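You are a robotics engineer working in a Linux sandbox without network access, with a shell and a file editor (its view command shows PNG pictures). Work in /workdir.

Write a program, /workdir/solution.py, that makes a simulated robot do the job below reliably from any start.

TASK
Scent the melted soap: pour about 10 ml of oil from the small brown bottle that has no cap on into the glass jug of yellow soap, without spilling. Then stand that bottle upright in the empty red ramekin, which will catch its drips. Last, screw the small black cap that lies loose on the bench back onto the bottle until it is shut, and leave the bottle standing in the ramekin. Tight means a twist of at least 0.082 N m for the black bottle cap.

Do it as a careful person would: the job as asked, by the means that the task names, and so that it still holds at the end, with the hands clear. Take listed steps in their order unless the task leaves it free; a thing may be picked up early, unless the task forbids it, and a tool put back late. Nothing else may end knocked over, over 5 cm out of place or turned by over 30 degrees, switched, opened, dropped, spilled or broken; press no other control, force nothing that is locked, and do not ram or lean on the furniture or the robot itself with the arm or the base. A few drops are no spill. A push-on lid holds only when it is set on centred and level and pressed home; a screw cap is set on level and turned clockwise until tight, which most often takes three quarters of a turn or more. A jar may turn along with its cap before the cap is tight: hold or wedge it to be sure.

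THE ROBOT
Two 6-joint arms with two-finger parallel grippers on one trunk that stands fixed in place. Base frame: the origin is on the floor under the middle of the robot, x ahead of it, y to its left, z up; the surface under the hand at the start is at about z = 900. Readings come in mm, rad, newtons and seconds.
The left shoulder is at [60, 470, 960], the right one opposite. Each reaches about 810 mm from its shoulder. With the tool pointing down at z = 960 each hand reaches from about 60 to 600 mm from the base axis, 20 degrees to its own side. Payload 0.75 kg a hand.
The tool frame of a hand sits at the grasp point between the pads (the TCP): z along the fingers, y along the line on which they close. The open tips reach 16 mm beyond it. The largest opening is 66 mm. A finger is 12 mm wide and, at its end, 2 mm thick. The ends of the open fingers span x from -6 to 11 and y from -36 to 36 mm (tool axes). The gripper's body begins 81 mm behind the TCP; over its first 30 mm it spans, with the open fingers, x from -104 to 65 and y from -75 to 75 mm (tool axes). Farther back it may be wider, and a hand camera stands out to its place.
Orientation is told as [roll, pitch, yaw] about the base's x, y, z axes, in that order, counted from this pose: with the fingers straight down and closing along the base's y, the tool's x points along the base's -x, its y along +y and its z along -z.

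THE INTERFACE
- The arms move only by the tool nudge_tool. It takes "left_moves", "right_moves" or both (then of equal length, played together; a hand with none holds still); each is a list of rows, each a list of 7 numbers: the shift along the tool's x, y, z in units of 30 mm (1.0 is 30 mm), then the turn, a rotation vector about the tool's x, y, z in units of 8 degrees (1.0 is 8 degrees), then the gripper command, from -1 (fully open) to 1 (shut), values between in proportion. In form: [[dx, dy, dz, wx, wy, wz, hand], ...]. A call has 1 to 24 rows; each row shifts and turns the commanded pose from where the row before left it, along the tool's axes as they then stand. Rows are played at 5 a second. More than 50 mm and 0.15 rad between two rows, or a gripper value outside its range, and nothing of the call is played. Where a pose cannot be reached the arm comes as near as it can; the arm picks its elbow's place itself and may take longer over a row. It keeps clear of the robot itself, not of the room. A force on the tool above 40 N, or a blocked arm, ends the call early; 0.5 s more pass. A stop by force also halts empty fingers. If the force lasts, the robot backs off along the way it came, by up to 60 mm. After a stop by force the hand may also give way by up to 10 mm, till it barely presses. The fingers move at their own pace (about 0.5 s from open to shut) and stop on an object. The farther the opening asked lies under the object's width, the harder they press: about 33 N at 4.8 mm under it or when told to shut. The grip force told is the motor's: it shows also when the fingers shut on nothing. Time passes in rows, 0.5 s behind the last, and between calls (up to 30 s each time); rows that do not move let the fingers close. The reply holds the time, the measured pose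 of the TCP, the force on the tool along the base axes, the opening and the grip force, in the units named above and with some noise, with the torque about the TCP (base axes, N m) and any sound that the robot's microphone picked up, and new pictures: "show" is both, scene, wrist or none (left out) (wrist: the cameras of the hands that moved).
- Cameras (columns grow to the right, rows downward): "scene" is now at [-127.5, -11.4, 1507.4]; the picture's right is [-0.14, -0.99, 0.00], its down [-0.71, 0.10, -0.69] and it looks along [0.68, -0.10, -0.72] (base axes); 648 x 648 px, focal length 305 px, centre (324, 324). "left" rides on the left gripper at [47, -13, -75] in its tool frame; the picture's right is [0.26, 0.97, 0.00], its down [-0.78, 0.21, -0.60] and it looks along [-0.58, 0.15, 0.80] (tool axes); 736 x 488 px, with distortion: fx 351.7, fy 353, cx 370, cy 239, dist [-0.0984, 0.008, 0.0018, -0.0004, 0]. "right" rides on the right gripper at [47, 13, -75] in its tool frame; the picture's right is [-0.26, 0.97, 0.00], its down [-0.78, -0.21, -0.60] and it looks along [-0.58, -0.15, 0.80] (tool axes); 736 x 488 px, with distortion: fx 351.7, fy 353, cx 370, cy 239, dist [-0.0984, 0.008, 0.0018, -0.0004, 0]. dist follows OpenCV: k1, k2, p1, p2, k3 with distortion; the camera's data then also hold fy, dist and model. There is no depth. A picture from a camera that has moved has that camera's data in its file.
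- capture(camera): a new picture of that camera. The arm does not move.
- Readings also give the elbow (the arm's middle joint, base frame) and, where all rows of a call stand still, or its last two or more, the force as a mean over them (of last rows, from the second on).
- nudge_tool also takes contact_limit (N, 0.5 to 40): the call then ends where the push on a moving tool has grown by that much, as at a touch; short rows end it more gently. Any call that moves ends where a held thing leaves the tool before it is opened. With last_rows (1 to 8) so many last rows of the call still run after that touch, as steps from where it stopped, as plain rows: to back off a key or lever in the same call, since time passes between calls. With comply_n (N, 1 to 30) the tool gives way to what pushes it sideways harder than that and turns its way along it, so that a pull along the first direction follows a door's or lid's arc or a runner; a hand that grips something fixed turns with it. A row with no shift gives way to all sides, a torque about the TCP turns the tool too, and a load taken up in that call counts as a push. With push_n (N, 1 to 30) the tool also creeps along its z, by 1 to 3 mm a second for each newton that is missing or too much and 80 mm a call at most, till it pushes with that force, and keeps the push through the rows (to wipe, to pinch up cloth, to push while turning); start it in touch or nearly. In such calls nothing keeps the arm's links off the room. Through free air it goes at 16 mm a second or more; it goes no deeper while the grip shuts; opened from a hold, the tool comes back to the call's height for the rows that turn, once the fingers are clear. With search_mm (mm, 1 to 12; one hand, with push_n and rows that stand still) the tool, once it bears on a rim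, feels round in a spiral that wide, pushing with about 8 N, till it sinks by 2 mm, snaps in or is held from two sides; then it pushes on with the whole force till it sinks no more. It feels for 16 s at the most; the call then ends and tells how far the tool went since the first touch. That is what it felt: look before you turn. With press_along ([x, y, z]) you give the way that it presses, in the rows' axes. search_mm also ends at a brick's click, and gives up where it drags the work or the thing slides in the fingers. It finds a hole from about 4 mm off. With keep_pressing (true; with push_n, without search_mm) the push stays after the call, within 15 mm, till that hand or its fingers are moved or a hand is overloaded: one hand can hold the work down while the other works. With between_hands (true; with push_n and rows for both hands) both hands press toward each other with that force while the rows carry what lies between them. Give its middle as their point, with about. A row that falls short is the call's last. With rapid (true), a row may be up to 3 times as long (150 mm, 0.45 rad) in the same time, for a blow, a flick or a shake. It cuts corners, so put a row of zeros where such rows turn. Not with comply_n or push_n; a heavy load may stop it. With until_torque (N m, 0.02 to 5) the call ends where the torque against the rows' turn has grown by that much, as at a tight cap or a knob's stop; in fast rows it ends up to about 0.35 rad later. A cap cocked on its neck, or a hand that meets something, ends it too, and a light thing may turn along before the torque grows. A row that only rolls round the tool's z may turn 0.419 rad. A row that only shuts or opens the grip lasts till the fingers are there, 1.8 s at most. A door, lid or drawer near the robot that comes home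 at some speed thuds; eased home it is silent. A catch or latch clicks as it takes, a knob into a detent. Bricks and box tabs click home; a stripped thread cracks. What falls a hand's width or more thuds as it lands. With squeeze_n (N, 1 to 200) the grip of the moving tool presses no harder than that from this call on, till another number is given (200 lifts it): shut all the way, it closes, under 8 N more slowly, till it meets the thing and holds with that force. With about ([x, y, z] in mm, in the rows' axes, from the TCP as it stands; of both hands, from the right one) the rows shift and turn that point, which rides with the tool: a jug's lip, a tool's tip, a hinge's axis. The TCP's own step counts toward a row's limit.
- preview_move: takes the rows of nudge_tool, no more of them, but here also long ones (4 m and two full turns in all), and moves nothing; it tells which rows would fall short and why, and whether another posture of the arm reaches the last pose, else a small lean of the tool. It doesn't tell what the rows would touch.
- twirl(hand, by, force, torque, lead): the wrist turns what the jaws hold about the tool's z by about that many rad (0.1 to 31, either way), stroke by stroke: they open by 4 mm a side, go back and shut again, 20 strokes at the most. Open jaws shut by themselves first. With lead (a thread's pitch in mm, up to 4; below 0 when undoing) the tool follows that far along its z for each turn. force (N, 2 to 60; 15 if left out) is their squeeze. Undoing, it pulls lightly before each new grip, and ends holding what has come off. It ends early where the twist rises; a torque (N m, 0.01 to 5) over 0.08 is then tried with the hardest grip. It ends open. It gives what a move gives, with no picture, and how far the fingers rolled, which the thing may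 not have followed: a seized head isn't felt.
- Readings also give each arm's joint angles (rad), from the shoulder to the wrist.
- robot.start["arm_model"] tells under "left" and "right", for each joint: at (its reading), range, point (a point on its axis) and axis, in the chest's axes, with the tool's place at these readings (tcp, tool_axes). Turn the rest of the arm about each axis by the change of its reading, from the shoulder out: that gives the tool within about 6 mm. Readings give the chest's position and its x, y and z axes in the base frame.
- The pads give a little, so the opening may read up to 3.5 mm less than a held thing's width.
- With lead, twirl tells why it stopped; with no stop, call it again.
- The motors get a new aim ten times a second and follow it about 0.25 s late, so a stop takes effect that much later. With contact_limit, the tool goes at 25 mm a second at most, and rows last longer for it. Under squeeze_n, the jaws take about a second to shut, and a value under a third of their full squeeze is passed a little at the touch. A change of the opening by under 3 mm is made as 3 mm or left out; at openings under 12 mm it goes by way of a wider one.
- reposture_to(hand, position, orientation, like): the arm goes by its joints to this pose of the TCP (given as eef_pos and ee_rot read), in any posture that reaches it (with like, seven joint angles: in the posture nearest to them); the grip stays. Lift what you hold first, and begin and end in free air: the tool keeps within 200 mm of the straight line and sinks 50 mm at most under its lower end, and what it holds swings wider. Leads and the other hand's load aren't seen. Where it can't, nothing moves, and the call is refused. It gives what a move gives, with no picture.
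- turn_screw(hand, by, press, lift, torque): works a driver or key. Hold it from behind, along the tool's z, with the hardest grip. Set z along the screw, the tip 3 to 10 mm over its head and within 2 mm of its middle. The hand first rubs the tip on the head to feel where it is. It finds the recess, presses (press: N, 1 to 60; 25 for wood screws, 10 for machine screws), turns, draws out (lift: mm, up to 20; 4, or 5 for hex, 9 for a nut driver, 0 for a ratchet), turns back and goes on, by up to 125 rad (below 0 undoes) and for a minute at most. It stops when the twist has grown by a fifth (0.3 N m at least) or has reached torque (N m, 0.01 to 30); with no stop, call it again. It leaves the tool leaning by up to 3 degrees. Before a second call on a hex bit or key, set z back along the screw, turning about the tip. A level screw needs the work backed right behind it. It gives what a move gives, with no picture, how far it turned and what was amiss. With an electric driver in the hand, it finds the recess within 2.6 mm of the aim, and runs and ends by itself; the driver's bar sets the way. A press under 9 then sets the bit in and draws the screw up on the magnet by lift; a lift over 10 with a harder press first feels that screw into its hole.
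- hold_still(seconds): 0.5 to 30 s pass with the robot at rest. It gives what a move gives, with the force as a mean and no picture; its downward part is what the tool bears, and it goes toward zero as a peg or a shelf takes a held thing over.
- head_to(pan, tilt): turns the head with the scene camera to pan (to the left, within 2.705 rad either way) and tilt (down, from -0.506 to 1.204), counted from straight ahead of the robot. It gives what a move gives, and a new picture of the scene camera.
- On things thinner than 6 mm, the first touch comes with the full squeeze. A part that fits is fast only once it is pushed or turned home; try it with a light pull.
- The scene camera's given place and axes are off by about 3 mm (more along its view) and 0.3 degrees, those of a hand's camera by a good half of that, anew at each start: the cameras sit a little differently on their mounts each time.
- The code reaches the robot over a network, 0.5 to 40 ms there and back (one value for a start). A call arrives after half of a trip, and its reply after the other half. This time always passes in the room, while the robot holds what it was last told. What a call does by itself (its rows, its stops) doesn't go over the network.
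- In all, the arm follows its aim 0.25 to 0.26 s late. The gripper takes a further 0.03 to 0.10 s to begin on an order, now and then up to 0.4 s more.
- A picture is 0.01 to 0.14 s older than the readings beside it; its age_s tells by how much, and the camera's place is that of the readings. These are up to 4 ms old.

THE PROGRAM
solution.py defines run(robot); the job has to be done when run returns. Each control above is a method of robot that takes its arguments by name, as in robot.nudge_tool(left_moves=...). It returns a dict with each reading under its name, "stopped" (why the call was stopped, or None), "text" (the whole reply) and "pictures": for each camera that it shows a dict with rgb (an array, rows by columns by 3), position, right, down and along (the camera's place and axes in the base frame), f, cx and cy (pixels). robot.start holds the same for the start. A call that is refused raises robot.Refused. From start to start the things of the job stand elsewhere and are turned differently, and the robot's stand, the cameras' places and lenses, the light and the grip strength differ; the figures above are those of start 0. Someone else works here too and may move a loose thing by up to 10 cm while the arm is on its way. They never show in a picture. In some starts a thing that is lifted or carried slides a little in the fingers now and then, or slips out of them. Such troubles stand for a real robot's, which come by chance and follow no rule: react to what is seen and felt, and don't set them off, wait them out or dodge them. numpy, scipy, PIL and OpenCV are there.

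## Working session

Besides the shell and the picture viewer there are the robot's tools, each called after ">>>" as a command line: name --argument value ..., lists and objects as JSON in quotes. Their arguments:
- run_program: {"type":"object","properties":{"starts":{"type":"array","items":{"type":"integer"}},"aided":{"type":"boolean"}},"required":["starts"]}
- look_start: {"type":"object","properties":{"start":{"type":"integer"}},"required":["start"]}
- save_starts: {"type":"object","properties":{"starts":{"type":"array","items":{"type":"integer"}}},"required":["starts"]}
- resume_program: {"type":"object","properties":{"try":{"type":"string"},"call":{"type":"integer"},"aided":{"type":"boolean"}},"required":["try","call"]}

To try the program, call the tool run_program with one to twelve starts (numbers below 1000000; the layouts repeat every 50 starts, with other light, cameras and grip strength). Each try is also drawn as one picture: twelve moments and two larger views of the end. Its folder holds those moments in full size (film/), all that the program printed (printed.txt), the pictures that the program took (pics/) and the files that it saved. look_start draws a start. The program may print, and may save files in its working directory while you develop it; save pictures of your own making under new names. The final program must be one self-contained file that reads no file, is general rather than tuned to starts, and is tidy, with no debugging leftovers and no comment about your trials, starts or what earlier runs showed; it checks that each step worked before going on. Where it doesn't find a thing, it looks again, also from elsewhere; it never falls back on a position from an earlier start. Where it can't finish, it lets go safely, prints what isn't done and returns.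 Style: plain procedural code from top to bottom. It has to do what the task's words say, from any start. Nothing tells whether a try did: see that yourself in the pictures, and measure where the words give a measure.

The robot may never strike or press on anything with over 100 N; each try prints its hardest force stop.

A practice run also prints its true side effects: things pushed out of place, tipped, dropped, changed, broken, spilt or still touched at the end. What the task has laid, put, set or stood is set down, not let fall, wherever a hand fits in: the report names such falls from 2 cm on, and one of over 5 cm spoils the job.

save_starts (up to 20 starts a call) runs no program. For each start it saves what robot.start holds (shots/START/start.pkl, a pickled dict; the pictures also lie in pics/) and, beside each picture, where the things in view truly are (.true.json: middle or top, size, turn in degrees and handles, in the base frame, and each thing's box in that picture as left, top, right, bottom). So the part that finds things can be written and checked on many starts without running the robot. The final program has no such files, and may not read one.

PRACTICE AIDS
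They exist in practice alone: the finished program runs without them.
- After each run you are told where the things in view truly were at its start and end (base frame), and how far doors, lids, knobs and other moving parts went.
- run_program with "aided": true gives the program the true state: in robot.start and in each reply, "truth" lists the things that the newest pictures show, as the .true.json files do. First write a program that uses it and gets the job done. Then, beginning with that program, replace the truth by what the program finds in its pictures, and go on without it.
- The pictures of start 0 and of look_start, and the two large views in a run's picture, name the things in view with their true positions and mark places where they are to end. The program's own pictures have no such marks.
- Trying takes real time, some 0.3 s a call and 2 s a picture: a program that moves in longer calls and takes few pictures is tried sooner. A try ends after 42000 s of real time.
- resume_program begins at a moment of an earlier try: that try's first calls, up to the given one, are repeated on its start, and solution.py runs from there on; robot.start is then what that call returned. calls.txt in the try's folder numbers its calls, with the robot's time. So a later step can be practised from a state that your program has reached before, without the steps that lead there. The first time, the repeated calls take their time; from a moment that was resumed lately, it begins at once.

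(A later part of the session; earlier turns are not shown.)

>>> resume_program --try "094_start191" --call 102

```text
start 191: the program ran to its end; ended at 123 s after 9 calls; force stops 0; side effects: lemongrass oil tipped; spilled 10 ml or g; lemongrass oil is still touched; something was spilt; picture: runs/104_start191/film.png
truly, at the start (base frame, mm): lemongrass oil bottle middle [351.0, 37.0, 939.0], turned -160.0 degrees; glass measuring jug middle [638.0, -61.0, 954.0], turned 109.0 degrees; ramekin middle [396.0, 231.0, 923.0], turned 30.0 degrees; kitchen scale tare button middle [525.0, 333.0, 919.0], slid to -0.0 (shut 0.0, open 2.0); microwave time dial middle [600.0, 628.0, 1046.0], turned to 0.0 degrees (shut 0.0, open 330.0); soap mould middle [589.0, -445.0, 914.0], turned -88.0 degrees; microwave start button middle [610.0, 607.0, 946.0], slid to -0.0 (shut 0.0, open 2.0); kitchen scale middle [608.0, 392.0, 909.0], turned -88.0 degrees; soap mould middle [584.0, -320.0, 914.0], turned -88.0 degrees; microwave stop button middle [609.0, 651.0, 946.0], slid to -0.0 (shut 0.0, open 2.0); black bottle cap middle [523.0, -177.0, 908.0], turned -88.0 degrees
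truly, at the end (base frame, mm): lemongrass oil bottle middle [468.0, -377.0, 1039.0], turned -135.0 degrees; glass measuring jug middle [638.0, -61.0, 954.0], turned 109.0 degrees; ramekin middle [396.0, 231.0, 923.0], turned 30.0 degrees; soap mould middle [584.0, -320.0, 914.0], turned -88.0 degrees; soap mould middle [589.0, -445.0, 914.0], turned -88.0 degrees; black bottle cap middle [523.0, -177.0, 908.0], turned -88.0 degrees; soap mould middle [684.0, -315.0, 914.0], turned -88.0 degrees; soap mould middle [689.0, -440.0, 914.0], turned -88.0 degrees; kitchen scale tare button middle [525.0, 333.0, 919.0], slid to -0.0 (shut 0.0, open 2.0); microwave time dial middle [600.0, 628.0, 1046.0], turned to 0.0 degrees (shut 0.0, open 330.0); probe thermometer middle [783.0, -404.0, 908.0], turned -88.0 degrees; microwave start button middle [610.0, 607.0, 946.0], slid to -0.0 (shut 0.0, open 2.0); stirring spoon middle [668.0, -41.0, 965.0], turned 170.0 degrees; kitchen scale middle [608.0, 392.0, 909.0], turned -88.0 degrees; alcohol spray bottle middle [842.0, -259.0, 961.0], turned -88.0 degrees; microwave stop button middle [609.0, 651.0, 946.0], slid to -0.0 (shut 0.0, open 2.0)
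truly, parts that move: kitchen scale tare button slides from 0 (shut) to 2 (open) mm: -0 at the start, -0 to -0 on the way, -0 at the end; microwave time dial turns from 0 (shut) to 330 (open) degrees: 0 at the start, 0 to 0 on the way, 0 at the end; microwave start button slides from 0 (shut) to 2 (open) mm: -0 at the start, -0 to -0 on the way, -0 at the end; microwave stop button slides from 0 (shut) to 2 (open) mm: -0 at the start, -0 to -0 on the way, -0 at the end; spray button slides from 0 (shut) to 6 (open) mm: -0 at the start, -0 to -0 on the way, -0 at the end; on key of the thermometer slides from 0 (shut) to 2 (open) mm: -0 at the start, -0 to -0 on the way, -0 at the end
emptied [ 466. -362. 1029.   90.  159.   -0.] 30.6
```

>>> resume_program --try "094_start192" --call 124

```text
start 192: the program ran to its end; ended at 131 s after 9 calls; force stops 0; side effects: lemongrass oil tipped; spilled 10 ml or g; lemongrass oil is still touched; something was spilt; picture: runs/105_start192/film.png
truly, at the start (base frame, mm): lemongrass oil bottle middle [434.0, 81.0, 939.0], turned -17.0 degrees; glass measuring jug middle [624.0, -50.0, 954.0], turned 106.0 degrees; ramekin middle [549.0, 144.0, 923.0], turned -96.0 degrees; kitchen scale tare button middle [532.0, 350.0, 919.0], slid to -0.0 (shut 0.0, open 2.0); soap mould middle [554.0, -430.0, 914.0], turned -91.0 degrees; microwave time dial middle [624.0, 640.0, 1046.0], turned to 0.0 degrees (shut 0.0, open 330.0); soap mould middle [556.0, -305.0, 914.0], turned -91.0 degrees; kitchen scale middle [619.0, 404.0, 909.0], turned -91.0 degrees; microwave start button middle [633.0, 618.0, 946.0], slid to -0.0 (shut 0.0, open 2.0); soap mould middle [654.0, -431.0, 914.0], turned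 -91.0 degrees; microwave stop button middle [633.0, 662.0, 946.0], slid to -0.0 (shut 0.0, open 2.0); black bottle cap middle [502.0, -160.0, 908.0], turned -91.0 degrees
truly, at the end (base frame, mm): lemongrass oil bottle middle [468.0, -343.0, 1030.0], turned 91.0 degrees; glass measuring jug middle [624.0, -50.0, 954.0], turned 106.0 degrees; ramekin middle [549.0, 144.0, 923.0], turned -96.0 degrees; soap mould middle [556.0, -305.0, 914.0], turned -91.0 degrees; soap mould middle [554.0, -430.0, 914.0], turned -91.0 degrees; black bottle cap middle [502.0, -160.0, 908.0], turned -91.0 degrees; soap mould middle [656.0, -306.0, 914.0], turned -91.0 degrees; soap mould middle [654.0, -431.0, 914.0], turned -91.0 degrees; probe thermometer middle [750.0, -400.0, 908.0], turned -91.0 degrees; kitchen scale tare button middle [532.0, 350.0, 919.0], slid to -0.0 (shut 0.0, open 2.0); spray button middle [816.0, -258.0, 1035.0], slid to -0.0 (shut 0.0, open 6.0); stirring spoon middle [655.0, -32.0, 965.0], turned 167.0 degrees; alcohol spray bottle middle [816.0, -258.0, 961.0], turned -91.0 degrees; microwave time dial middle [624.0, 640.0, 1046.0], turned to 0.0 degrees (shut 0.0, open 330.0); kitchen scale middle [619.0, 404.0, 909.0], turned -91.0 degrees; goat milk soap bar middle [758.0, -613.0, 929.0], turned -88.0 degrees
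truly, parts that move: kitchen scale tare button slides from 0 (shut) to 2 (open) mm: -0 at the start, -0 to -0 on the way, -0 at the end; microwave time dial turns from 0 (shut) to 330 (open) degrees: 0 at the start, 0 to 0 on the way, 0 at the end; microwave start button slides from 0 (shut) to 2 (open) mm: -0 at the start, -0 to -0 on the way, -0 at the end; microwave stop button slides from 0 (shut) to 2 (open) mm: -0 at the start, -0 to -0 on the way, -0 at the end; spray button slides from 0 (shut) to 6 (open) mm: -0 at the start, -0 to -0 on the way, -0 at the end; on key of the thermometer slides from 0 (shut) to 2 (open) mm: -0 at the start, -0 to -0 on the way, -0 at the end
emptied [ 466. -361. 1027.   89.  160.    0.] 30.5
```

```bash
cd /workdir; cp final_094.py solution.py; cmp solution.py runs/094_start184/solution.py && echo restored
```

```text
restored
```

```bash
cd /workdir; cp probe_empty.py solution.py
```

```text
(no output)
```

>>> resume_program --try "094_start184" --call 24

```text
start 184: the program ran to its end; ended at 91 s after 9 calls; force stops 0; side effects: lemongrass oil tipped; spilled 22 ml or g; lemongrass oil is still touched; something was spilt; picture: runs/106_start184/film.png
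truly, at the start (base frame, mm): lemongrass oil bottle middle [364.0, 2.0, 939.0], turned 6.0 degrees; glass measuring jug middle [636.0, -48.0, 954.0], turned 108.0 degrees; ramekin middle [413.0, 271.0, 923.0], turned 158.0 degrees; kitchen scale tare button middle [530.0, 348.0, 919.0], slid to -0.0 (shut 0.0, open 2.0); microwave time dial middle [612.0, 642.0, 1046.0], turned to 0.0 degrees (shut 0.0, open 330.0); soap mould middle [580.0, -431.0, 914.0], turned -89.0 degrees; kitchen scale middle [615.0, 405.0, 909.0], turned -89.0 degrees; soap mould middle [577.0, -306.0, 914.0], turned -89.0 degrees; microwave start button middle [622.0, 620.0, 946.0], slid to -0.0 (shut 0.0, open 2.0); microwave stop button middle [621.0, 664.0, 946.0], slid to -0.0 (shut 0.0, open 2.0)
truly, at the end (base frame, mm): lemongrass oil bottle middle [468.0, -366.0, 1037.0], turned 57.0 degrees; glass measuring jug middle [636.0, -48.0, 954.0], turned 108.0 degrees; ramekin middle [413.0, 271.0, 923.0], turned 158.0 degrees; soap mould middle [577.0, -306.0, 914.0], turned -89.0 degrees; soap mould middle [580.0, -431.0, 914.0], turned -89.0 degrees; black bottle cap middle [518.0, -162.0, 908.0], turned -89.0 degrees; soap mould middle [677.0, -304.0, 914.0], turned -89.0 degrees; soap mould middle [680.0, -429.0, 914.0], turned -89.0 degrees; probe thermometer middle [774.0, -394.0, 908.0], turned -89.0 degrees; kitchen scale tare button middle [530.0, 348.0, 919.0], slid to -0.0 (shut 0.0, open 2.0); microwave time dial middle [612.0, 642.0, 1046.0], turned to 0.0 degrees (shut 0.0, open 330.0); alcohol spray bottle middle [836.0, -250.0, 961.0], turned -89.0 degrees; stirring spoon middle [666.0, -29.0, 965.0], turned 169.0 degrees; kitchen scale middle [615.0, 405.0,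 909.0], turned -89.0 degrees; goat milk soap bar middle [790.0, -606.0, 929.0], turned -86.0 degrees; microwave start button middle [622.0, 620.0, 946.0], slid to -0.0 (shut 0.0, open 2.0)
truly, parts that move: kitchen scale tare button slides from 0 (shut) to 2 (open) mm: -0 at the start, -0 to -0 on the way, -0 at the end; microwave time dial turns from 0 (shut) to 330 (open) degrees: 0 at the start, 0 to 0 on the way, 0 at the end; microwave start button slides from 0 (shut) to 2 (open) mm: -0 at the start, -0 to -0 on the way, -0 at the end; microwave stop button slides from 0 (shut) to 2 (open) mm: -0 at the start, -0 to -0 on the way, -0 at the end; spray button slides from 0 (shut) to 6 (open) mm: -0 at the start, -0 to -0 on the way, -0 at the end
emptied [ 468. -360. 1030.   90.  160.   -0.] 29.5
```

>>> resume_program --try "094_start185" --call 25

```text
start 185: the program ran to its end; ended at 91 s after 9 calls; force stops 0; side effects: lemongrass oil tipped; spilled 22 ml or g; lemongrass oil is still touched; something was spilt; picture: runs/107_start185/film.png
truly, at the start (base frame, mm): lemongrass oil bottle middle [429.0, 4.0, 939.0], turned -123.0 degrees; glass measuring jug middle [644.0, -66.0, 954.0], turned 107.0 degrees; ramekin middle [515.0, 180.0, 923.0], turned 177.0 degrees; kitchen scale tare button middle [541.0, 331.0, 919.0], slid to -0.0 (shut 0.0, open 2.0); soap mould middle [584.0, -448.0, 914.0], turned -89.0 degrees; microwave time dial middle [626.0, 624.0, 1046.0], turned to 0.0 degrees (shut 0.0, open 330.0); soap mould middle [582.0, -323.0, 914.0], turned -89.0 degrees; kitchen scale middle [626.0, 387.0, 909.0], turned -89.0 degrees; microwave start button middle [635.0, 602.0, 946.0], slid to -0.0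 (shut 0.0, open 2.0); microwave stop button middle [634.0, 646.0, 946.0], slid to -0.0 (shut 0.0, open 2.0); black bottle cap middle [525.0, -179.0, 908.0], turned -89.0 degrees
truly, at the end (base frame, mm): lemongrass oil bottle middle [484.0, -367.0, 1036.0], turned 171.0 degrees; glass measuring jug middle [644.0, -66.0, 954.0], turned 107.0 degrees; ramekin middle [515.0, 180.0, 923.0], turned 177.0 degrees; soap mould middle [582.0, -323.0, 914.0], turned -89.0 degrees; soap mould middle [584.0, -448.0, 914.0], turned -89.0 degrees; black bottle cap middle [525.0, -179.0, 908.0], turned -89.0 degrees; soap mould middle [682.0, -322.0, 914.0], turned -89.0 degrees; soap mould middle [684.0, -447.0, 914.0], turned -89.0 degrees; probe thermometer middle [778.0, -413.0, 908.0], turned -89.0 degrees; kitchen scale tare button middle [541.0, 331.0, 919.0], slid to -0.0 (shut 0.0, open 2.0); microwave time dial middle [626.0, 624.0, 1046.0], turned to 0.0 degrees (shut 0.0, open 330.0); stirring spoon middle [674.0, -48.0, 965.0], turned 169.0 degrees; alcohol spray bottle middle [841.0, -270.0, 961.0], turned -89.0 degrees; goat milk soap bar middle [792.0, -625.0, 929.0], turned -87.0 degrees; kitchen scale middle [626.0, 387.0, 909.0], turned -89.0 degrees; microwave start button middle [635.0, 602.0, 946.0], slid to -0.0 (shut 0.0, open 2.0)
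truly, parts that move: kitchen scale tare button slides from 0 (shut) to 2 (open) mm: -0 at the start, -0 to -0 on the way, -0 at the end; microwave time dial turns from 0 (shut) to 330 (open) degrees: 0 at the start, 0 to 0 on the way, 0 at the end; microwave start button slides from 0 (shut) to 2 (open) mm: -0 at the start, -0 to -0 on the way, -0 at the end; microwave stop button slides from 0 (shut) to 2 (open) mm: -0 at the start, -0 to -0 on the way, -0 at the end; spray button slides from 0 (shut) to 6 (open) mm: -0 at the start, -0 to -0 on the way, -0 at the end
emptied [ 468. -362. 1029.   89.  160.    0.] 30.4
```

>>> resume_program --try "094_start186" --call 25

```text
start 186: the program ran to its end; ended at 92 s after 9 calls; force stops 0; side effects: lemongrass oil tipped; spilled 22 ml or g; lemongrass oil is still touched; something was spilt; picture: runs/108_start186/film.png
truly, at the start (base frame, mm): lemongrass oil bottle middle [479.0, 29.0, 939.0], turned -72.0 degrees; glass measuring jug middle [629.0, -98.0, 954.0], turned 105.0 degrees; ramekin middle [355.0, 134.0, 923.0], turned -136.0 degrees; soap mould middle [553.0, -477.0, 914.0], turned -92.0 degrees; soap mould middle [556.0, -352.0, 914.0], turned -92.0 degrees; microwave time dial middle [642.0, 593.0, 1046.0], turned to 0.0 degrees (shut 0.0, open 330.0); black bottle cap middle [506.0, -205.0, 908.0], turned -92.0 degrees; microwave start button middle [650.0, 570.0, 946.0], slid to -0.0 (shut 0.0, open 2.0); kitchen scale middle [632.0, 356.0, 909.0], turned -92.0 degrees; soap mould middle [653.0, -480.0, 914.0], turned -92.0 degrees; microwave stop button middle [652.0, 614.0, 946.0], slid to -0.0 (shut 0.0, open 2.0); soap mould middle [656.0, -355.0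, 914.0], turned -92.0 degrees
truly, at the end (base frame, mm): lemongrass oil bottle middle [466.0, -379.0, 1032.0], turned 126.0 degrees; glass measuring jug middle [629.0, -98.0, 954.0], turned 105.0 degrees; ramekin middle [355.0, 134.0, 923.0], turned -136.0 degrees; soap mould middle [556.0, -352.0, 914.0], turned -92.0 degrees; soap mould middle [553.0, -477.0, 914.0], turned -92.0 degrees; black bottle cap middle [506.0, -205.0, 908.0], turned -92.0 degrees; soap mould middle [656.0, -355.0, 914.0], turned -92.0 degrees; soap mould middle [653.0, -480.0, 914.0], turned -92.0 degrees; probe thermometer middle [749.0, -450.0, 908.0], turned -92.0 degrees; stirring spoon middle [661.0, -80.0, 965.0], turned 166.0 degrees; alcohol spray bottle middle [818.0, -309.0, 961.0], turned -92.0 degrees; microwave time dial middle [642.0, 593.0, 1046.0], turned to 0.0 degrees (shut 0.0, open 330.0); goat milk soap bar middle [753.0, -663.0, 929.0], turned -89.0 degrees; microwave start button middle [650.0, 570.0, 946.0], slid to -0.0 (shut 0.0, open 2.0); kitchen scale middle [632.0, 356.0, 909.0], turned -92.0 degrees; microwave stop button middle [652.0, 614.0, 946.0], slid to -0.0 (shut 0.0, open 2.0)
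truly, parts that move: microwave time dial turns from 0 (shut) to 330 (open) degrees: 0 at the start, 0 to 0 on the way, 0 at the end; microwave start button slides from 0 (shut) to 2 (open) mm: -0 at the start, -0 to -0 on the way, -0 at the end; microwave stop button slides from 0 (shut) to 2 (open) mm: -0 at the start, -0 to -0 on the way, -0 at the end; spray button slides from 0 (shut) to 6 (open) mm: -0 at the start, -0 to -0 on the way, -0 at the end
emptied [ 462. -361. 1027.   90.  160.    0.] 32.0
```

>>> resume_program --try "094_start187" --call 23

```text
start 187: the program ran to its end; ended at 90 s after 9 calls; force stops 0; side effects: lemongrass oil tipped; spilled 22 ml or g; lemongrass oil is still touched; something was spilt; picture: runs/109_start187/film.png
truly, at the start (base frame, mm): lemongrass oil bottle middle [372.0, -44.0, 939.0], turned 62.0 degrees; glass measuring jug middle [662.0, -104.0, 954.0], turned 108.0 degrees; ramekin middle [435.0, 74.0, 923.0], turned -75.0 degrees; microwave time dial middle [636.0, 586.0, 1046.0], turned to 0.0 degrees (shut 0.0, open 330.0); soap mould middle [607.0, -487.0, 914.0], turned -89.0 degrees; soap mould middle [603.0, -362.0, 914.0], turned -89.0 degrees; microwave start button middle [646.0, 564.0, 946.0], slid to -0.0 (shut 0.0, open 2.0); microwave stop button middle [645.0, 608.0, 946.0], slid to -0.0 (shut 0.0, open 2.0); black bottle cap middle [545.0, -218.0, 908.0], turned -89.0 degrees; kitchen scale middle [640.0, 350.0, 909.0], turned -89.0 degrees
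truly, at the end (base frame, mm): lemongrass oil bottle middle [468.0, -352.0, 1032.0], turned -6.0 degrees; glass measuring jug middle [662.0, -104.0, 954.0], turned 108.0 degrees; ramekin middle [435.0, 74.0, 923.0], turned -75.0 degrees; soap mould middle [603.0, -362.0, 914.0], turned -89.0 degrees; black bottle cap middle [545.0, -218.0, 908.0], turned -89.0 degrees; soap mould middle [607.0, -487.0, 914.0], turned -89.0 degrees; soap mould middle [703.0, -359.0, 914.0], turned -89.0 degrees; soap mould middle [707.0, -484.0, 914.0], turned -89.0 degrees; stirring spoon middle [692.0, -85.0, 965.0], turned 169.0 degrees; microwave time dial middle [636.0, 586.0, 1046.0], turned to 0.0 degrees (shut 0.0, open 330.0); probe thermometer middle [801.0, -449.0, 908.0], turned -89.0 degrees; spray button middle [862.0, -305.0, 1035.0], slid to -0.0 (shut 0.0, open 6.0); alcohol spray bottle middle [862.0, -305.0, 961.0], turned -89.0 degrees; microwave start button middle [646.0, 564.0, 946.0], slid to -0.0 (shut 0.0, open 2.0); microwave stop button middle [645.0, 608.0, 946.0], slid to -0.0 (shut 0.0, open 2.0); kitchen scale middle [640.0, 350.0, 909.0], turned -89.0 degrees
truly, parts that move: microwave time dial turns from 0 (shut) to 330 (open) degrees: 0 at the start, 0 to 0 on the way, 0 at the end; microwave start button slides from 0 (shut) to 2 (open) mm: -0 at the start, -0 to -0 on the way, -0 at the end; microwave stop button slides from 0 (shut) to 2 (open) mm: -0 at the start, -0 to -0 on the way, -0 at the end; spray button slides from 0 (shut) to 6 (open) mm: -0 at the start, -0 to -0 on the way, -0 at the end
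emptied [ 466. -360. 1027.   90.  160.   -0.] 31.1
```

>>> resume_program --try "094_start188" --call 25

```text
start 188: the program ran to its end; ended at 93 s after 9 calls; force stops 0; side effects: lemongrass oil tipped; spilled 22 ml or g; lemongrass oil is still touched; something was spilt; picture: runs/110_start188/film.png
truly, at the start (base frame, mm): lemongrass oil bottle middle [508.0, 106.0, 939.0], turned -108.0 degrees; glass measuring jug middle [711.0, 125.0, 954.0], turned 113.0 degrees; ramekin middle [447.0, 300.0, 923.0], turned -30.0 degrees
truly, at the end (base frame, mm): lemongrass oil bottle middle [493.0, 451.0, 1031.0], turned 74.0 degrees; glass measuring jug middle [711.0, 125.0, 954.0], turned 113.0 degrees; ramekin middle [447.0, 300.0, 923.0], turned -30.0 degrees; kitchen scale middle [646.0, 574.0, 909.0], turned -83.0 degrees; teaspoon middle [705.0, 420.0, 907.0], turned 12.0 degrees; small dish middle [780.0, 317.0, 916.0], turned -83.0 degrees; microwave start button middle [632.0, 789.0, 946.0], slid to -0.0 (shut 0.0, open 2.0); microwave time dial middle [621.0, 810.0, 1046.0], turned to 0.0 degrees (shut 0.0, open 330.0); stirring spoon middle [739.0, 147.0, 965.0], turned 175.0 degrees; microwave stop button middle [627.0, 833.0, 946.0], slid to -0.0 (shut 0.0, open 2.0); melting jug middle [913.0, 450.0, 972.0], turned -53.0 degrees; soap base tub middle [855.0, 640.0, 925.0], turned -83.0 degrees; cube of soap base middle [850.0, 688.0, 916.0], turned -75.0 degrees
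truly, parts that move: spray button slides from 0 (shut) to 6 (open) mm: -0 at the start, -0 to -0 on the way, -0 at the end; microwave time dial turns from 0 (shut) to 330 (open) degrees: 0 at the start, 0 to 0 on the way, 0 at the end; microwave start button slides from 0 (shut) to 2 (open) mm: -0 at the start, -0 to -0 on the way, -0 at the end; microwave stop button slides from 0 (shut) to 2 (open) mm: -0 at the start, -0 to -0 on the way, -0 at the end
emptied [ 482.  449. 1027.   89. -160.    0.] 30.4
```

>>> resume_program --try "094_start189" --call 49

```text
start 189: the program ran to its end; ended at 119 s after 9 calls; force stops 0; side effects: lemongrass oil tipped; spilled 22 ml or g; lemongrass oil is still touched; something was spilt; picture: runs/111_start189/film.png
truly, at the start (base frame, mm): lemongrass oil bottle middle [548.0, -255.0, 939.0], turned 4.0 degrees; glass measuring jug middle [704.0, -139.0, 954.0], turned 111.0 degrees; ramekin middle [455.0, 92.0, 923.0], turned -35.0 degrees; microwave time dial middle [640.0, 548.0, 1046.0], turned to 0.0 degrees (shut 0.0, open 330.0); microwave start button middle [650.0, 527.0, 946.0], slid to -0.0 (shut 0.0, open 2.0); microwave stop button middle [647.0, 571.0, 946.0], slid to -0.0 (shut 0.0, open 2.0)
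truly, at the end (base frame, mm): lemongrass oil bottle middle [480.0, -367.0, 1020.0], turned 36.0 degrees; glass measuring jug middle [704.0, -139.0, 954.0], turned 111.0 degrees; ramekin middle [455.0, 92.0, 923.0], turned -35.0 degrees; black bottle cap middle [593.0, -260.0, 908.0], turned -85.0 degrees; soap mould middle [659.0, -400.0, 914.0], turned -85.0 degrees; soap mould middle [669.0, -525.0, 914.0], turned -85.0 degrees; soap mould middle [759.0, -392.0, 914.0], turned -85.0 degrees; soap mould middle [769.0, -517.0, 914.0], turned -85.0 degrees; stirring spoon middle [733.0, -119.0, 965.0], turned 173.0 degrees; microwave time dial middle [640.0, 548.0, 1046.0], turned to 0.0 degrees (shut 0.0, open 330.0); microwave start button middle [650.0, 527.0, 946.0], slid to -0.0 (shut 0.0, open 2.0); microwave stop button middle [647.0, 571.0, 946.0], slid to -0.0 (shut 0.0, open 2.0); probe thermometer middle [861.0, -476.0, 908.0], turned -85.0 degrees; spray button middle [914.0, -329.0, 1035.0], slid to -0.0 (shut 0.0, open 6.0); alcohol spray bottle middle [914.0, -329.0, 961.0], turned -85.0 degrees
truly, parts that move: microwave time dial turns from 0 (shut) to 330 (open) degrees: 0 at the start, 0 to 0 on the way, 0 at the end; microwave start button slides from 0 (shut) to 2 (open) mm: -0 at the start, -0 to -0 on the way, -0 at the end; microwave stop button slides from 0 (shut) to 2 (open) mm: -0 at the start, -0 to -0 on the way, -0 at the end; spray button slides from 0 (shut) to 6 (open) mm: -0 at the start, -0 to -0 on the way, -0 at the end
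emptied [ 465. -362. 1026.   89.  160.   -0.] 31.1
```

>>> resume_program --try "094_start190" --call 23

```text
start 190: the program ran to its end; ended at 89 s after 9 calls; force stops 0; side effects: lemongrass oil tipped; spilled 22 ml or g; lemongrass oil is still touched; something was spilt; picture: runs/112_start190/film.png
truly, at the start (base frame, mm): lemongrass oil bottle middle [373.0, 53.0, 939.0], turned 48.0 degrees; glass measuring jug middle [644.0, -60.0, 954.0], turned 108.0 degrees; ramekin middle [433.0, 168.0, 923.0], turned 117.0 degrees; microwave time dial middle [614.0, 630.0, 1046.0], turned to 0.0 degrees (shut 0.0, open 330.0); soap mould middle [591.0, -443.0, 914.0], turned -88.0 degrees; soap mould middle [587.0, -318.0, 914.0], turned -88.0 degrees; kitchen scale middle [619.0, 394.0, 909.0], turned -88.0 degrees; microwave start button middle [624.0, 608.0, 946.0], slid to -0.0 (shut 0.0, open 2.0); microwave stop button middle [622.0, 652.0, 946.0], slid to -0.0 (shut 0.0, open 2.0); black bottle cap middle [527.0, -175.0, 908.0], turned -88.0 degrees
truly, at the end (base frame, mm): lemongrass oil bottle middle [475.0, -381.0, 1030.0], turned 14.0 degrees; glass measuring jug middle [644.0, -60.0, 954.0], turned 108.0 degrees; ramekin middle [433.0, 168.0, 923.0], turned 117.0 degrees; soap mould middle [587.0, -318.0, 914.0], turned -88.0 degrees; soap mould middle [591.0, -443.0, 914.0], turned -88.0 degrees; black bottle cap middle [527.0, -175.0, 908.0], turned -88.0 degrees; soap mould middle [687.0, -315.0, 914.0], turned -88.0 degrees; soap mould middle [691.0, -440.0, 914.0], turned -88.0 degrees; probe thermometer middle [785.0, -404.0, 908.0], turned -88.0 degrees; on key of the thermometer middle [787.0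, -493.0, 916.0], slid to -0.0 (shut 0.0, open 2.0); microwave time dial middle [614.0, 630.0, 1046.0], turned to 0.0 degrees (shut 0.0, open 330.0); spray button middle [845.0, -259.0, 1035.0], slid to -0.0 (shut 0.0, open 6.0); alcohol spray bottle middle [845.0, -259.0, 961.0], turned -88.0 degrees; stirring spoon middle [674.0, -40.0, 965.0], turned 170.0 degrees; kitchen scale middle [619.0, 394.0, 909.0], turned -88.0 degrees; microwave start button middle [624.0, 608.0, 946.0], slid to -0.0 (shut 0.0, open 2.0)
truly, parts that move: microwave time dial turns from 0 (shut) to 330 (open) degrees: 0 at the start, 0 to 0 on the way, 0 at the end; microwave start button slides from 0 (shut) to 2 (open) mm: -0 at the start, -0 to -0 on the way, -0 at the end; microwave stop button slides from 0 (shut) to 2 (open) mm: -0 at the start, -0 to -0 on the way, -0 at the end; spray button slides from 0 (shut) to 6 (open) mm: -0 at the start, -0 to -0 on the way, -0 at the end; on key of the thermometer slides from 0 (shut) to 2 (open) mm: -0 at the start, -0 to -0 on the way, -0 at the end
emptied [ 466. -358. 1030.   90.  160.   -0.] 30.4
```

>>> resume_program --try "094_start191" --call 23

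```text
start 191: the program ran to its end; ended at 89 s after 9 calls; force stops 0; side effects: lemongrass oil tipped; spilled 22 ml or g; lemongrass oil is still touched; something was spilt; picture: runs/113_start191/film.png
truly, at the start (base frame, mm): lemongrass oil bottle middle [351.0, 37.0, 939.0], turned -160.0 degrees; glass measuring jug middle [638.0, -61.0, 954.0], turned 109.0 degrees; ramekin middle [396.0, 231.0, 923.0], turned 30.0 degrees; kitchen scale tare button middle [525.0, 333.0, 919.0], slid to -0.0 (shut 0.0, open 2.0); microwave time dial middle [600.0, 628.0, 1046.0], turned to 0.0 degrees (shut 0.0, open 330.0); soap mould middle [589.0, -445.0, 914.0], turned -88.0 degrees; microwave start button middle [610.0, 607.0, 946.0], slid to -0.0 (shut 0.0, open 2.0); kitchen scale middle [608.0, 392.0, 909.0], turned -88.0 degrees; soap mould middle [584.0, -320.0, 914.0], turned -88.0 degrees; microwave stop button middle [609.0, 651.0, 946.0], slid to -0.0 (shut 0.0, open 2.0); black bottle cap middle [523.0, -177.0, 908.0], turned -88.0 degrees
truly, at the end (base frame, mm): lemongrass oil bottle middle [469.0, -374.0, 1040.0], turned -133.0 degrees; glass measuring jug middle [638.0, -61.0, 954.0], turned 109.0 degrees; ramekin middle [396.0, 231.0, 923.0], turned 30.0 degrees; soap mould middle [584.0, -320.0, 914.0], turned -88.0 degrees; soap mould middle [589.0, -445.0, 914.0], turned -88.0 degrees; black bottle cap middle [523.0, -177.0, 908.0], turned -88.0 degrees; soap mould middle [684.0, -315.0, 914.0], turned -88.0 degrees; soap mould middle [689.0, -440.0, 914.0], turned -88.0 degrees; kitchen scale tare button middle [525.0, 333.0, 919.0], slid to -0.0 (shut 0.0, open 2.0); microwave time dial middle [600.0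, 628.0, 1046.0], turned to 0.0 degrees (shut 0.0, open 330.0); probe thermometer middle [783.0, -404.0, 908.0], turned -88.0 degrees; stirring spoon middle [668.0, -41.0, 965.0], turned 170.0 degrees; microwave start button middle [610.0, 607.0, 946.0], slid to -0.0 (shut 0.0, open 2.0); kitchen scale middle [608.0, 392.0, 909.0], turned -88.0 degrees; alcohol spray bottle middle [842.0, -259.0, 961.0], turned -88.0 degrees; microwave stop button middle [609.0, 651.0, 946.0], slid to -0.0 (shut 0.0, open 2.0)
truly, parts that move: kitchen scale tare button slides from 0 (shut) to 2 (open) mm: -0 at the start, -0 to -0 on the way, -0 at the end; microwave time dial turns from 0 (shut) to 330 (open) degrees: 0 at the start, 0 to 0 on the way, 0 at the end; microwave start button slides from 0 (shut) to 2 (open) mm: -0 at the start, -0 to -0 on the way, -0 at the end; microwave stop button slides from 0 (shut) to 2 (open) mm: -0 at the start, -0 to -0 on the way, -0 at the end; spray button slides from 0 (shut) to 6 (open) mm: -0 at the start, -0 to -0 on the way, -0 at the end
emptied [ 467. -359. 1030.   89.  160.   -0.] 30.8
```

>>> resume_program --try "094_start192" --call 24

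```text
start 192: the program ran to its end; ended at 91 s after 9 calls; force stops 0; side effects: lemongrass oil tipped; spilled 22 ml or g; lemongrass oil is still touched; something was spilt; picture: runs/114_start192/film.png
truly, at the start (base frame, mm): lemongrass oil bottle middle [434.0, 81.0, 939.0], turned -17.0 degrees; glass measuring jug middle [624.0, -50.0, 954.0], turned 106.0 degrees; ramekin middle [549.0, 144.0, 923.0], turned -96.0 degrees; kitchen scale tare button middle [532.0, 350.0, 919.0], slid to -0.0 (shut 0.0, open 2.0); soap mould middle [554.0, -430.0, 914.0], turned -91.0 degrees; microwave time dial middle [624.0, 640.0, 1046.0], turned to 0.0 degrees (shut 0.0, open 330.0); soap mould middle [556.0, -305.0, 914.0], turned -91.0 degrees; kitchen scale middle [619.0, 404.0, 909.0], turned -91.0 degrees; microwave start button middle [633.0, 618.0, 946.0], slid to -0.0 (shut 0.0, open 2.0); soap mould middle [654.0, -431.0, 914.0], turned -91.0 degrees; microwave stop button middle [633.0, 662.0, 946.0], slid to -0.0 (shut 0.0, open 2.0); black bottle cap middle [502.0, -160.0, 908.0], turned -91.0 degrees
truly, at the end (base frame, mm): lemongrass oil bottle middle [466.0, -344.0, 1029.0], turned 91.0 degrees; glass measuring jug middle [624.0, -50.0, 954.0], turned 106.0 degrees; ramekin middle [549.0, 144.0, 923.0], turned -96.0 degrees; soap mould middle [556.0, -305.0, 914.0], turned -91.0 degrees; soap mould middle [554.0, -430.0, 914.0], turned -91.0 degrees; black bottle cap middle [502.0, -160.0, 908.0], turned -91.0 degrees; soap mould middle [656.0, -306.0, 914.0], turned -91.0 degrees; soap mould middle [654.0, -431.0, 914.0], turned -91.0 degrees; probe thermometer middle [750.0, -400.0, 908.0], turned -91.0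 degrees; kitchen scale tare button middle [532.0, 350.0, 919.0], slid to -0.0 (shut 0.0, open 2.0); spray button middle [816.0, -258.0, 1035.0], slid to -0.0 (shut 0.0, open 6.0); stirring spoon middle [655.0, -32.0, 965.0], turned 167.0 degrees; alcohol spray bottle middle [816.0, -258.0, 961.0], turned -91.0 degrees; microwave time dial middle [624.0, 640.0, 1046.0], turned to 0.0 degrees (shut 0.0, open 330.0); kitchen scale middle [619.0, 404.0, 909.0], turned -91.0 degrees; goat milk soap bar middle [758.0, -613.0, 929.0], turned -88.0 degrees
truly, parts that move: kitchen scale tare button slides from 0 (shut) to 2 (open) mm: -0 at the start, -0 to -0 on the way, -0 at the end; microwave time dial turns from 0 (shut) to 330 (open) degrees: 0 at the start, 0 to 0 on the way, 0 at the end; microwave start button slides from 0 (shut) to 2 (open) mm: -0 at the start, -0 to -0 on the way, -0 at the end; microwave stop button slides from 0 (shut) to 2 (open) mm: -0 at the start, -0 to -0 on the way, -0 at the end; spray button slides from 0 (shut) to 6 (open) mm: -0 at the start, -0 to -0 on the way, -0 at the end
emptied [ 464. -362. 1027.   89.  160.   -0.] 30.5
```

```bash
cd /workdir; cp final_094.py solution.py; cmp solution.py runs/094_start184/solution.py && echo restored; head -52 runs/094_start189/calls.txt | awk '{printf "%s:%s:%s ", $1,$2,substr($4,1,4)}'; ls runs/094_start189/pics/*.png | head -20 | xargs -n1 basename | tr '\n' ' '
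```

```text
restored
1:3.8:nudg 2:3.8:capt 3:5.9:nudg 4:8.9:nudg 5:10.2:nudg 6:10.2:capt 7:11.1:capt 8:12.8:nudg 9:12.8:capt 10:14.4:nudg 11:14.4:capt 12:15.9:nudg 13:16.0:capt 14:17.3:nudg 15:19.2:nudg 16:19.2:capt 17:20.4:nudg 18:21.3:nudg 19:22.2:nudg 20:23.2:nudg 21:24.5:nudg 22:26.2:nudg 23:27.9:nudg 24:30.8:nudg 25:31.8:hold 26:31.9:capt 27:33.5:nudg 28:36.4:nudg 29:37.5:nudg 30:37.5:capt 31:38.4:capt 32:40.1:nudg 33:40.2:capt 34:41.7:nudg 35:41.7:capt 36:43.1:nudg 37:43.1:capt 38:44.5:nudg 39:45.8:nudg 40:45.8:capt 41:47.4:nudg 42:49.0:nudg 43:49.0:capt 44:51.2:nudg 45:53.2:nudg 46:53.2:capt 47:56.0:nudg 48:56.0:capt 49:56.1:capt 50:57.4:nudg 51:57.5:capt 52:57.6:capt 000_left.png 000_right.png 000_scene.png 002_scene.png 007_right.png 008_scene.png 010_right.png 012_right.png 014_right.png 018_right.png 030_scene.png 035_right.png 036_scene.png 038_right.png 040_right.png 042_right.png 046_right.png 049_right.png 053_right.png 055_scene.png 
```

View /workdir/ends.png

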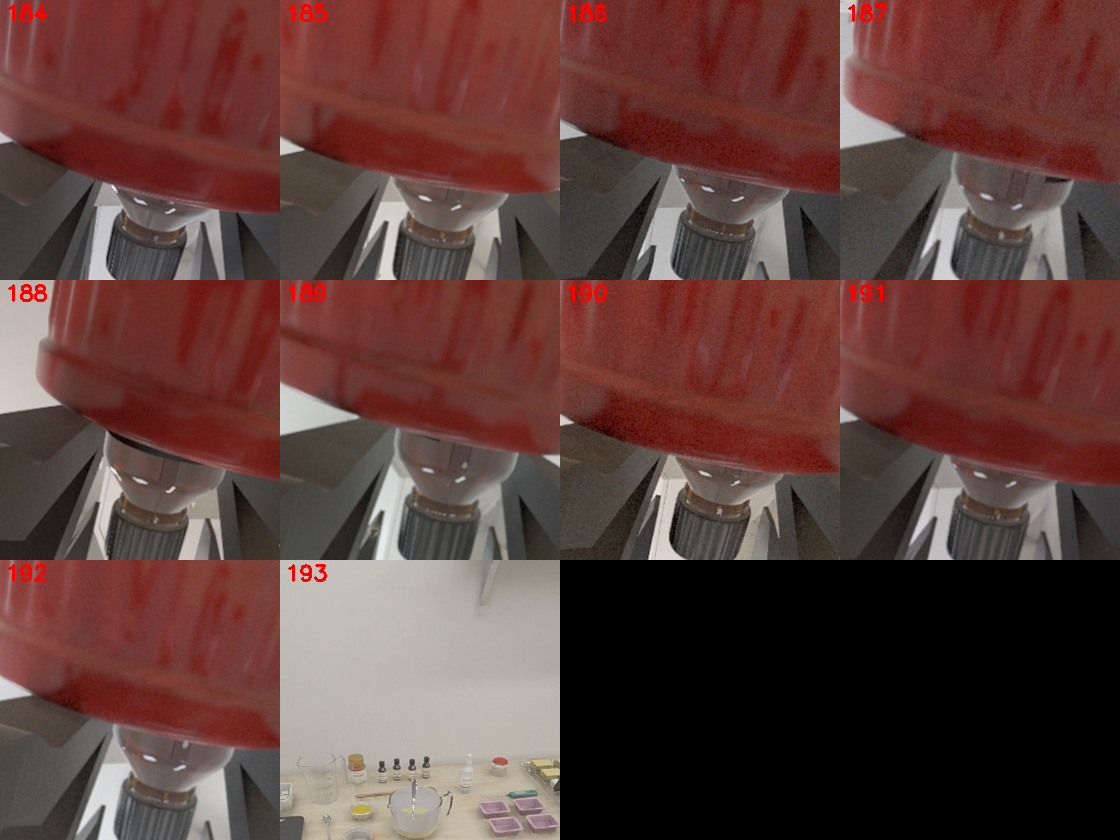

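```bash
cd /workdir; python - <<'E'
import cv2,numpy as np
d='/workdir/runs/094_start189/pics/'
a=[cv2.resize(cv2.imread(d+f),(552,366)) for f in ('014_right.png','018_right.png','042_right.png','046_right.png')]
cv2.imwrite('/workdir/v189.png',np.vstack([np.hstack(a[:2]),np.hstack(a[2:])]))
E
grep -nE "open\(|imread|imwrite|pickle|truth|\.json|start [0-9]|trial|debug" solution.py; grep -n "print(" solution.py; python -m pyflakes solution.py; wc -l solution.py
```

```text
1231:        print("The hands are not clear:", trouble)
1252:        print("Done: the soap is scented and the shut bottle stands in the ramekin.")
1255:        print("Not done: " + "; ".join(to_do) + ". Reason: " + str(trouble))
1255 solution.py
python3.13: No module named pyflakes
```

View /workdir/v189.png

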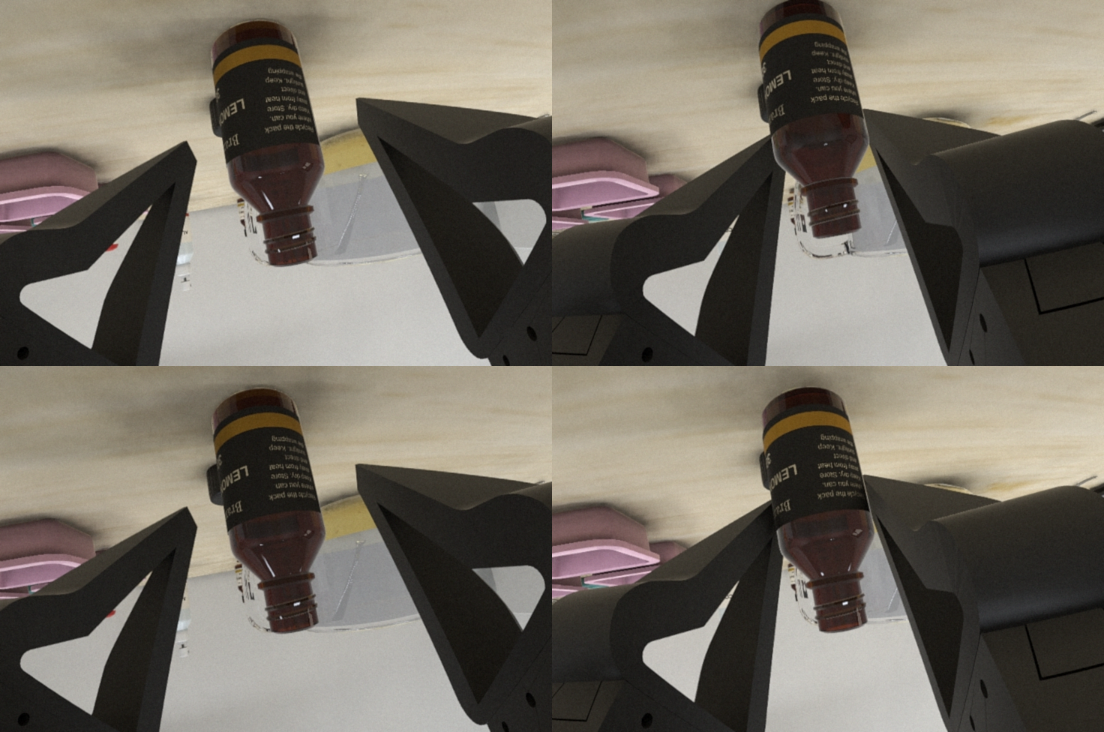

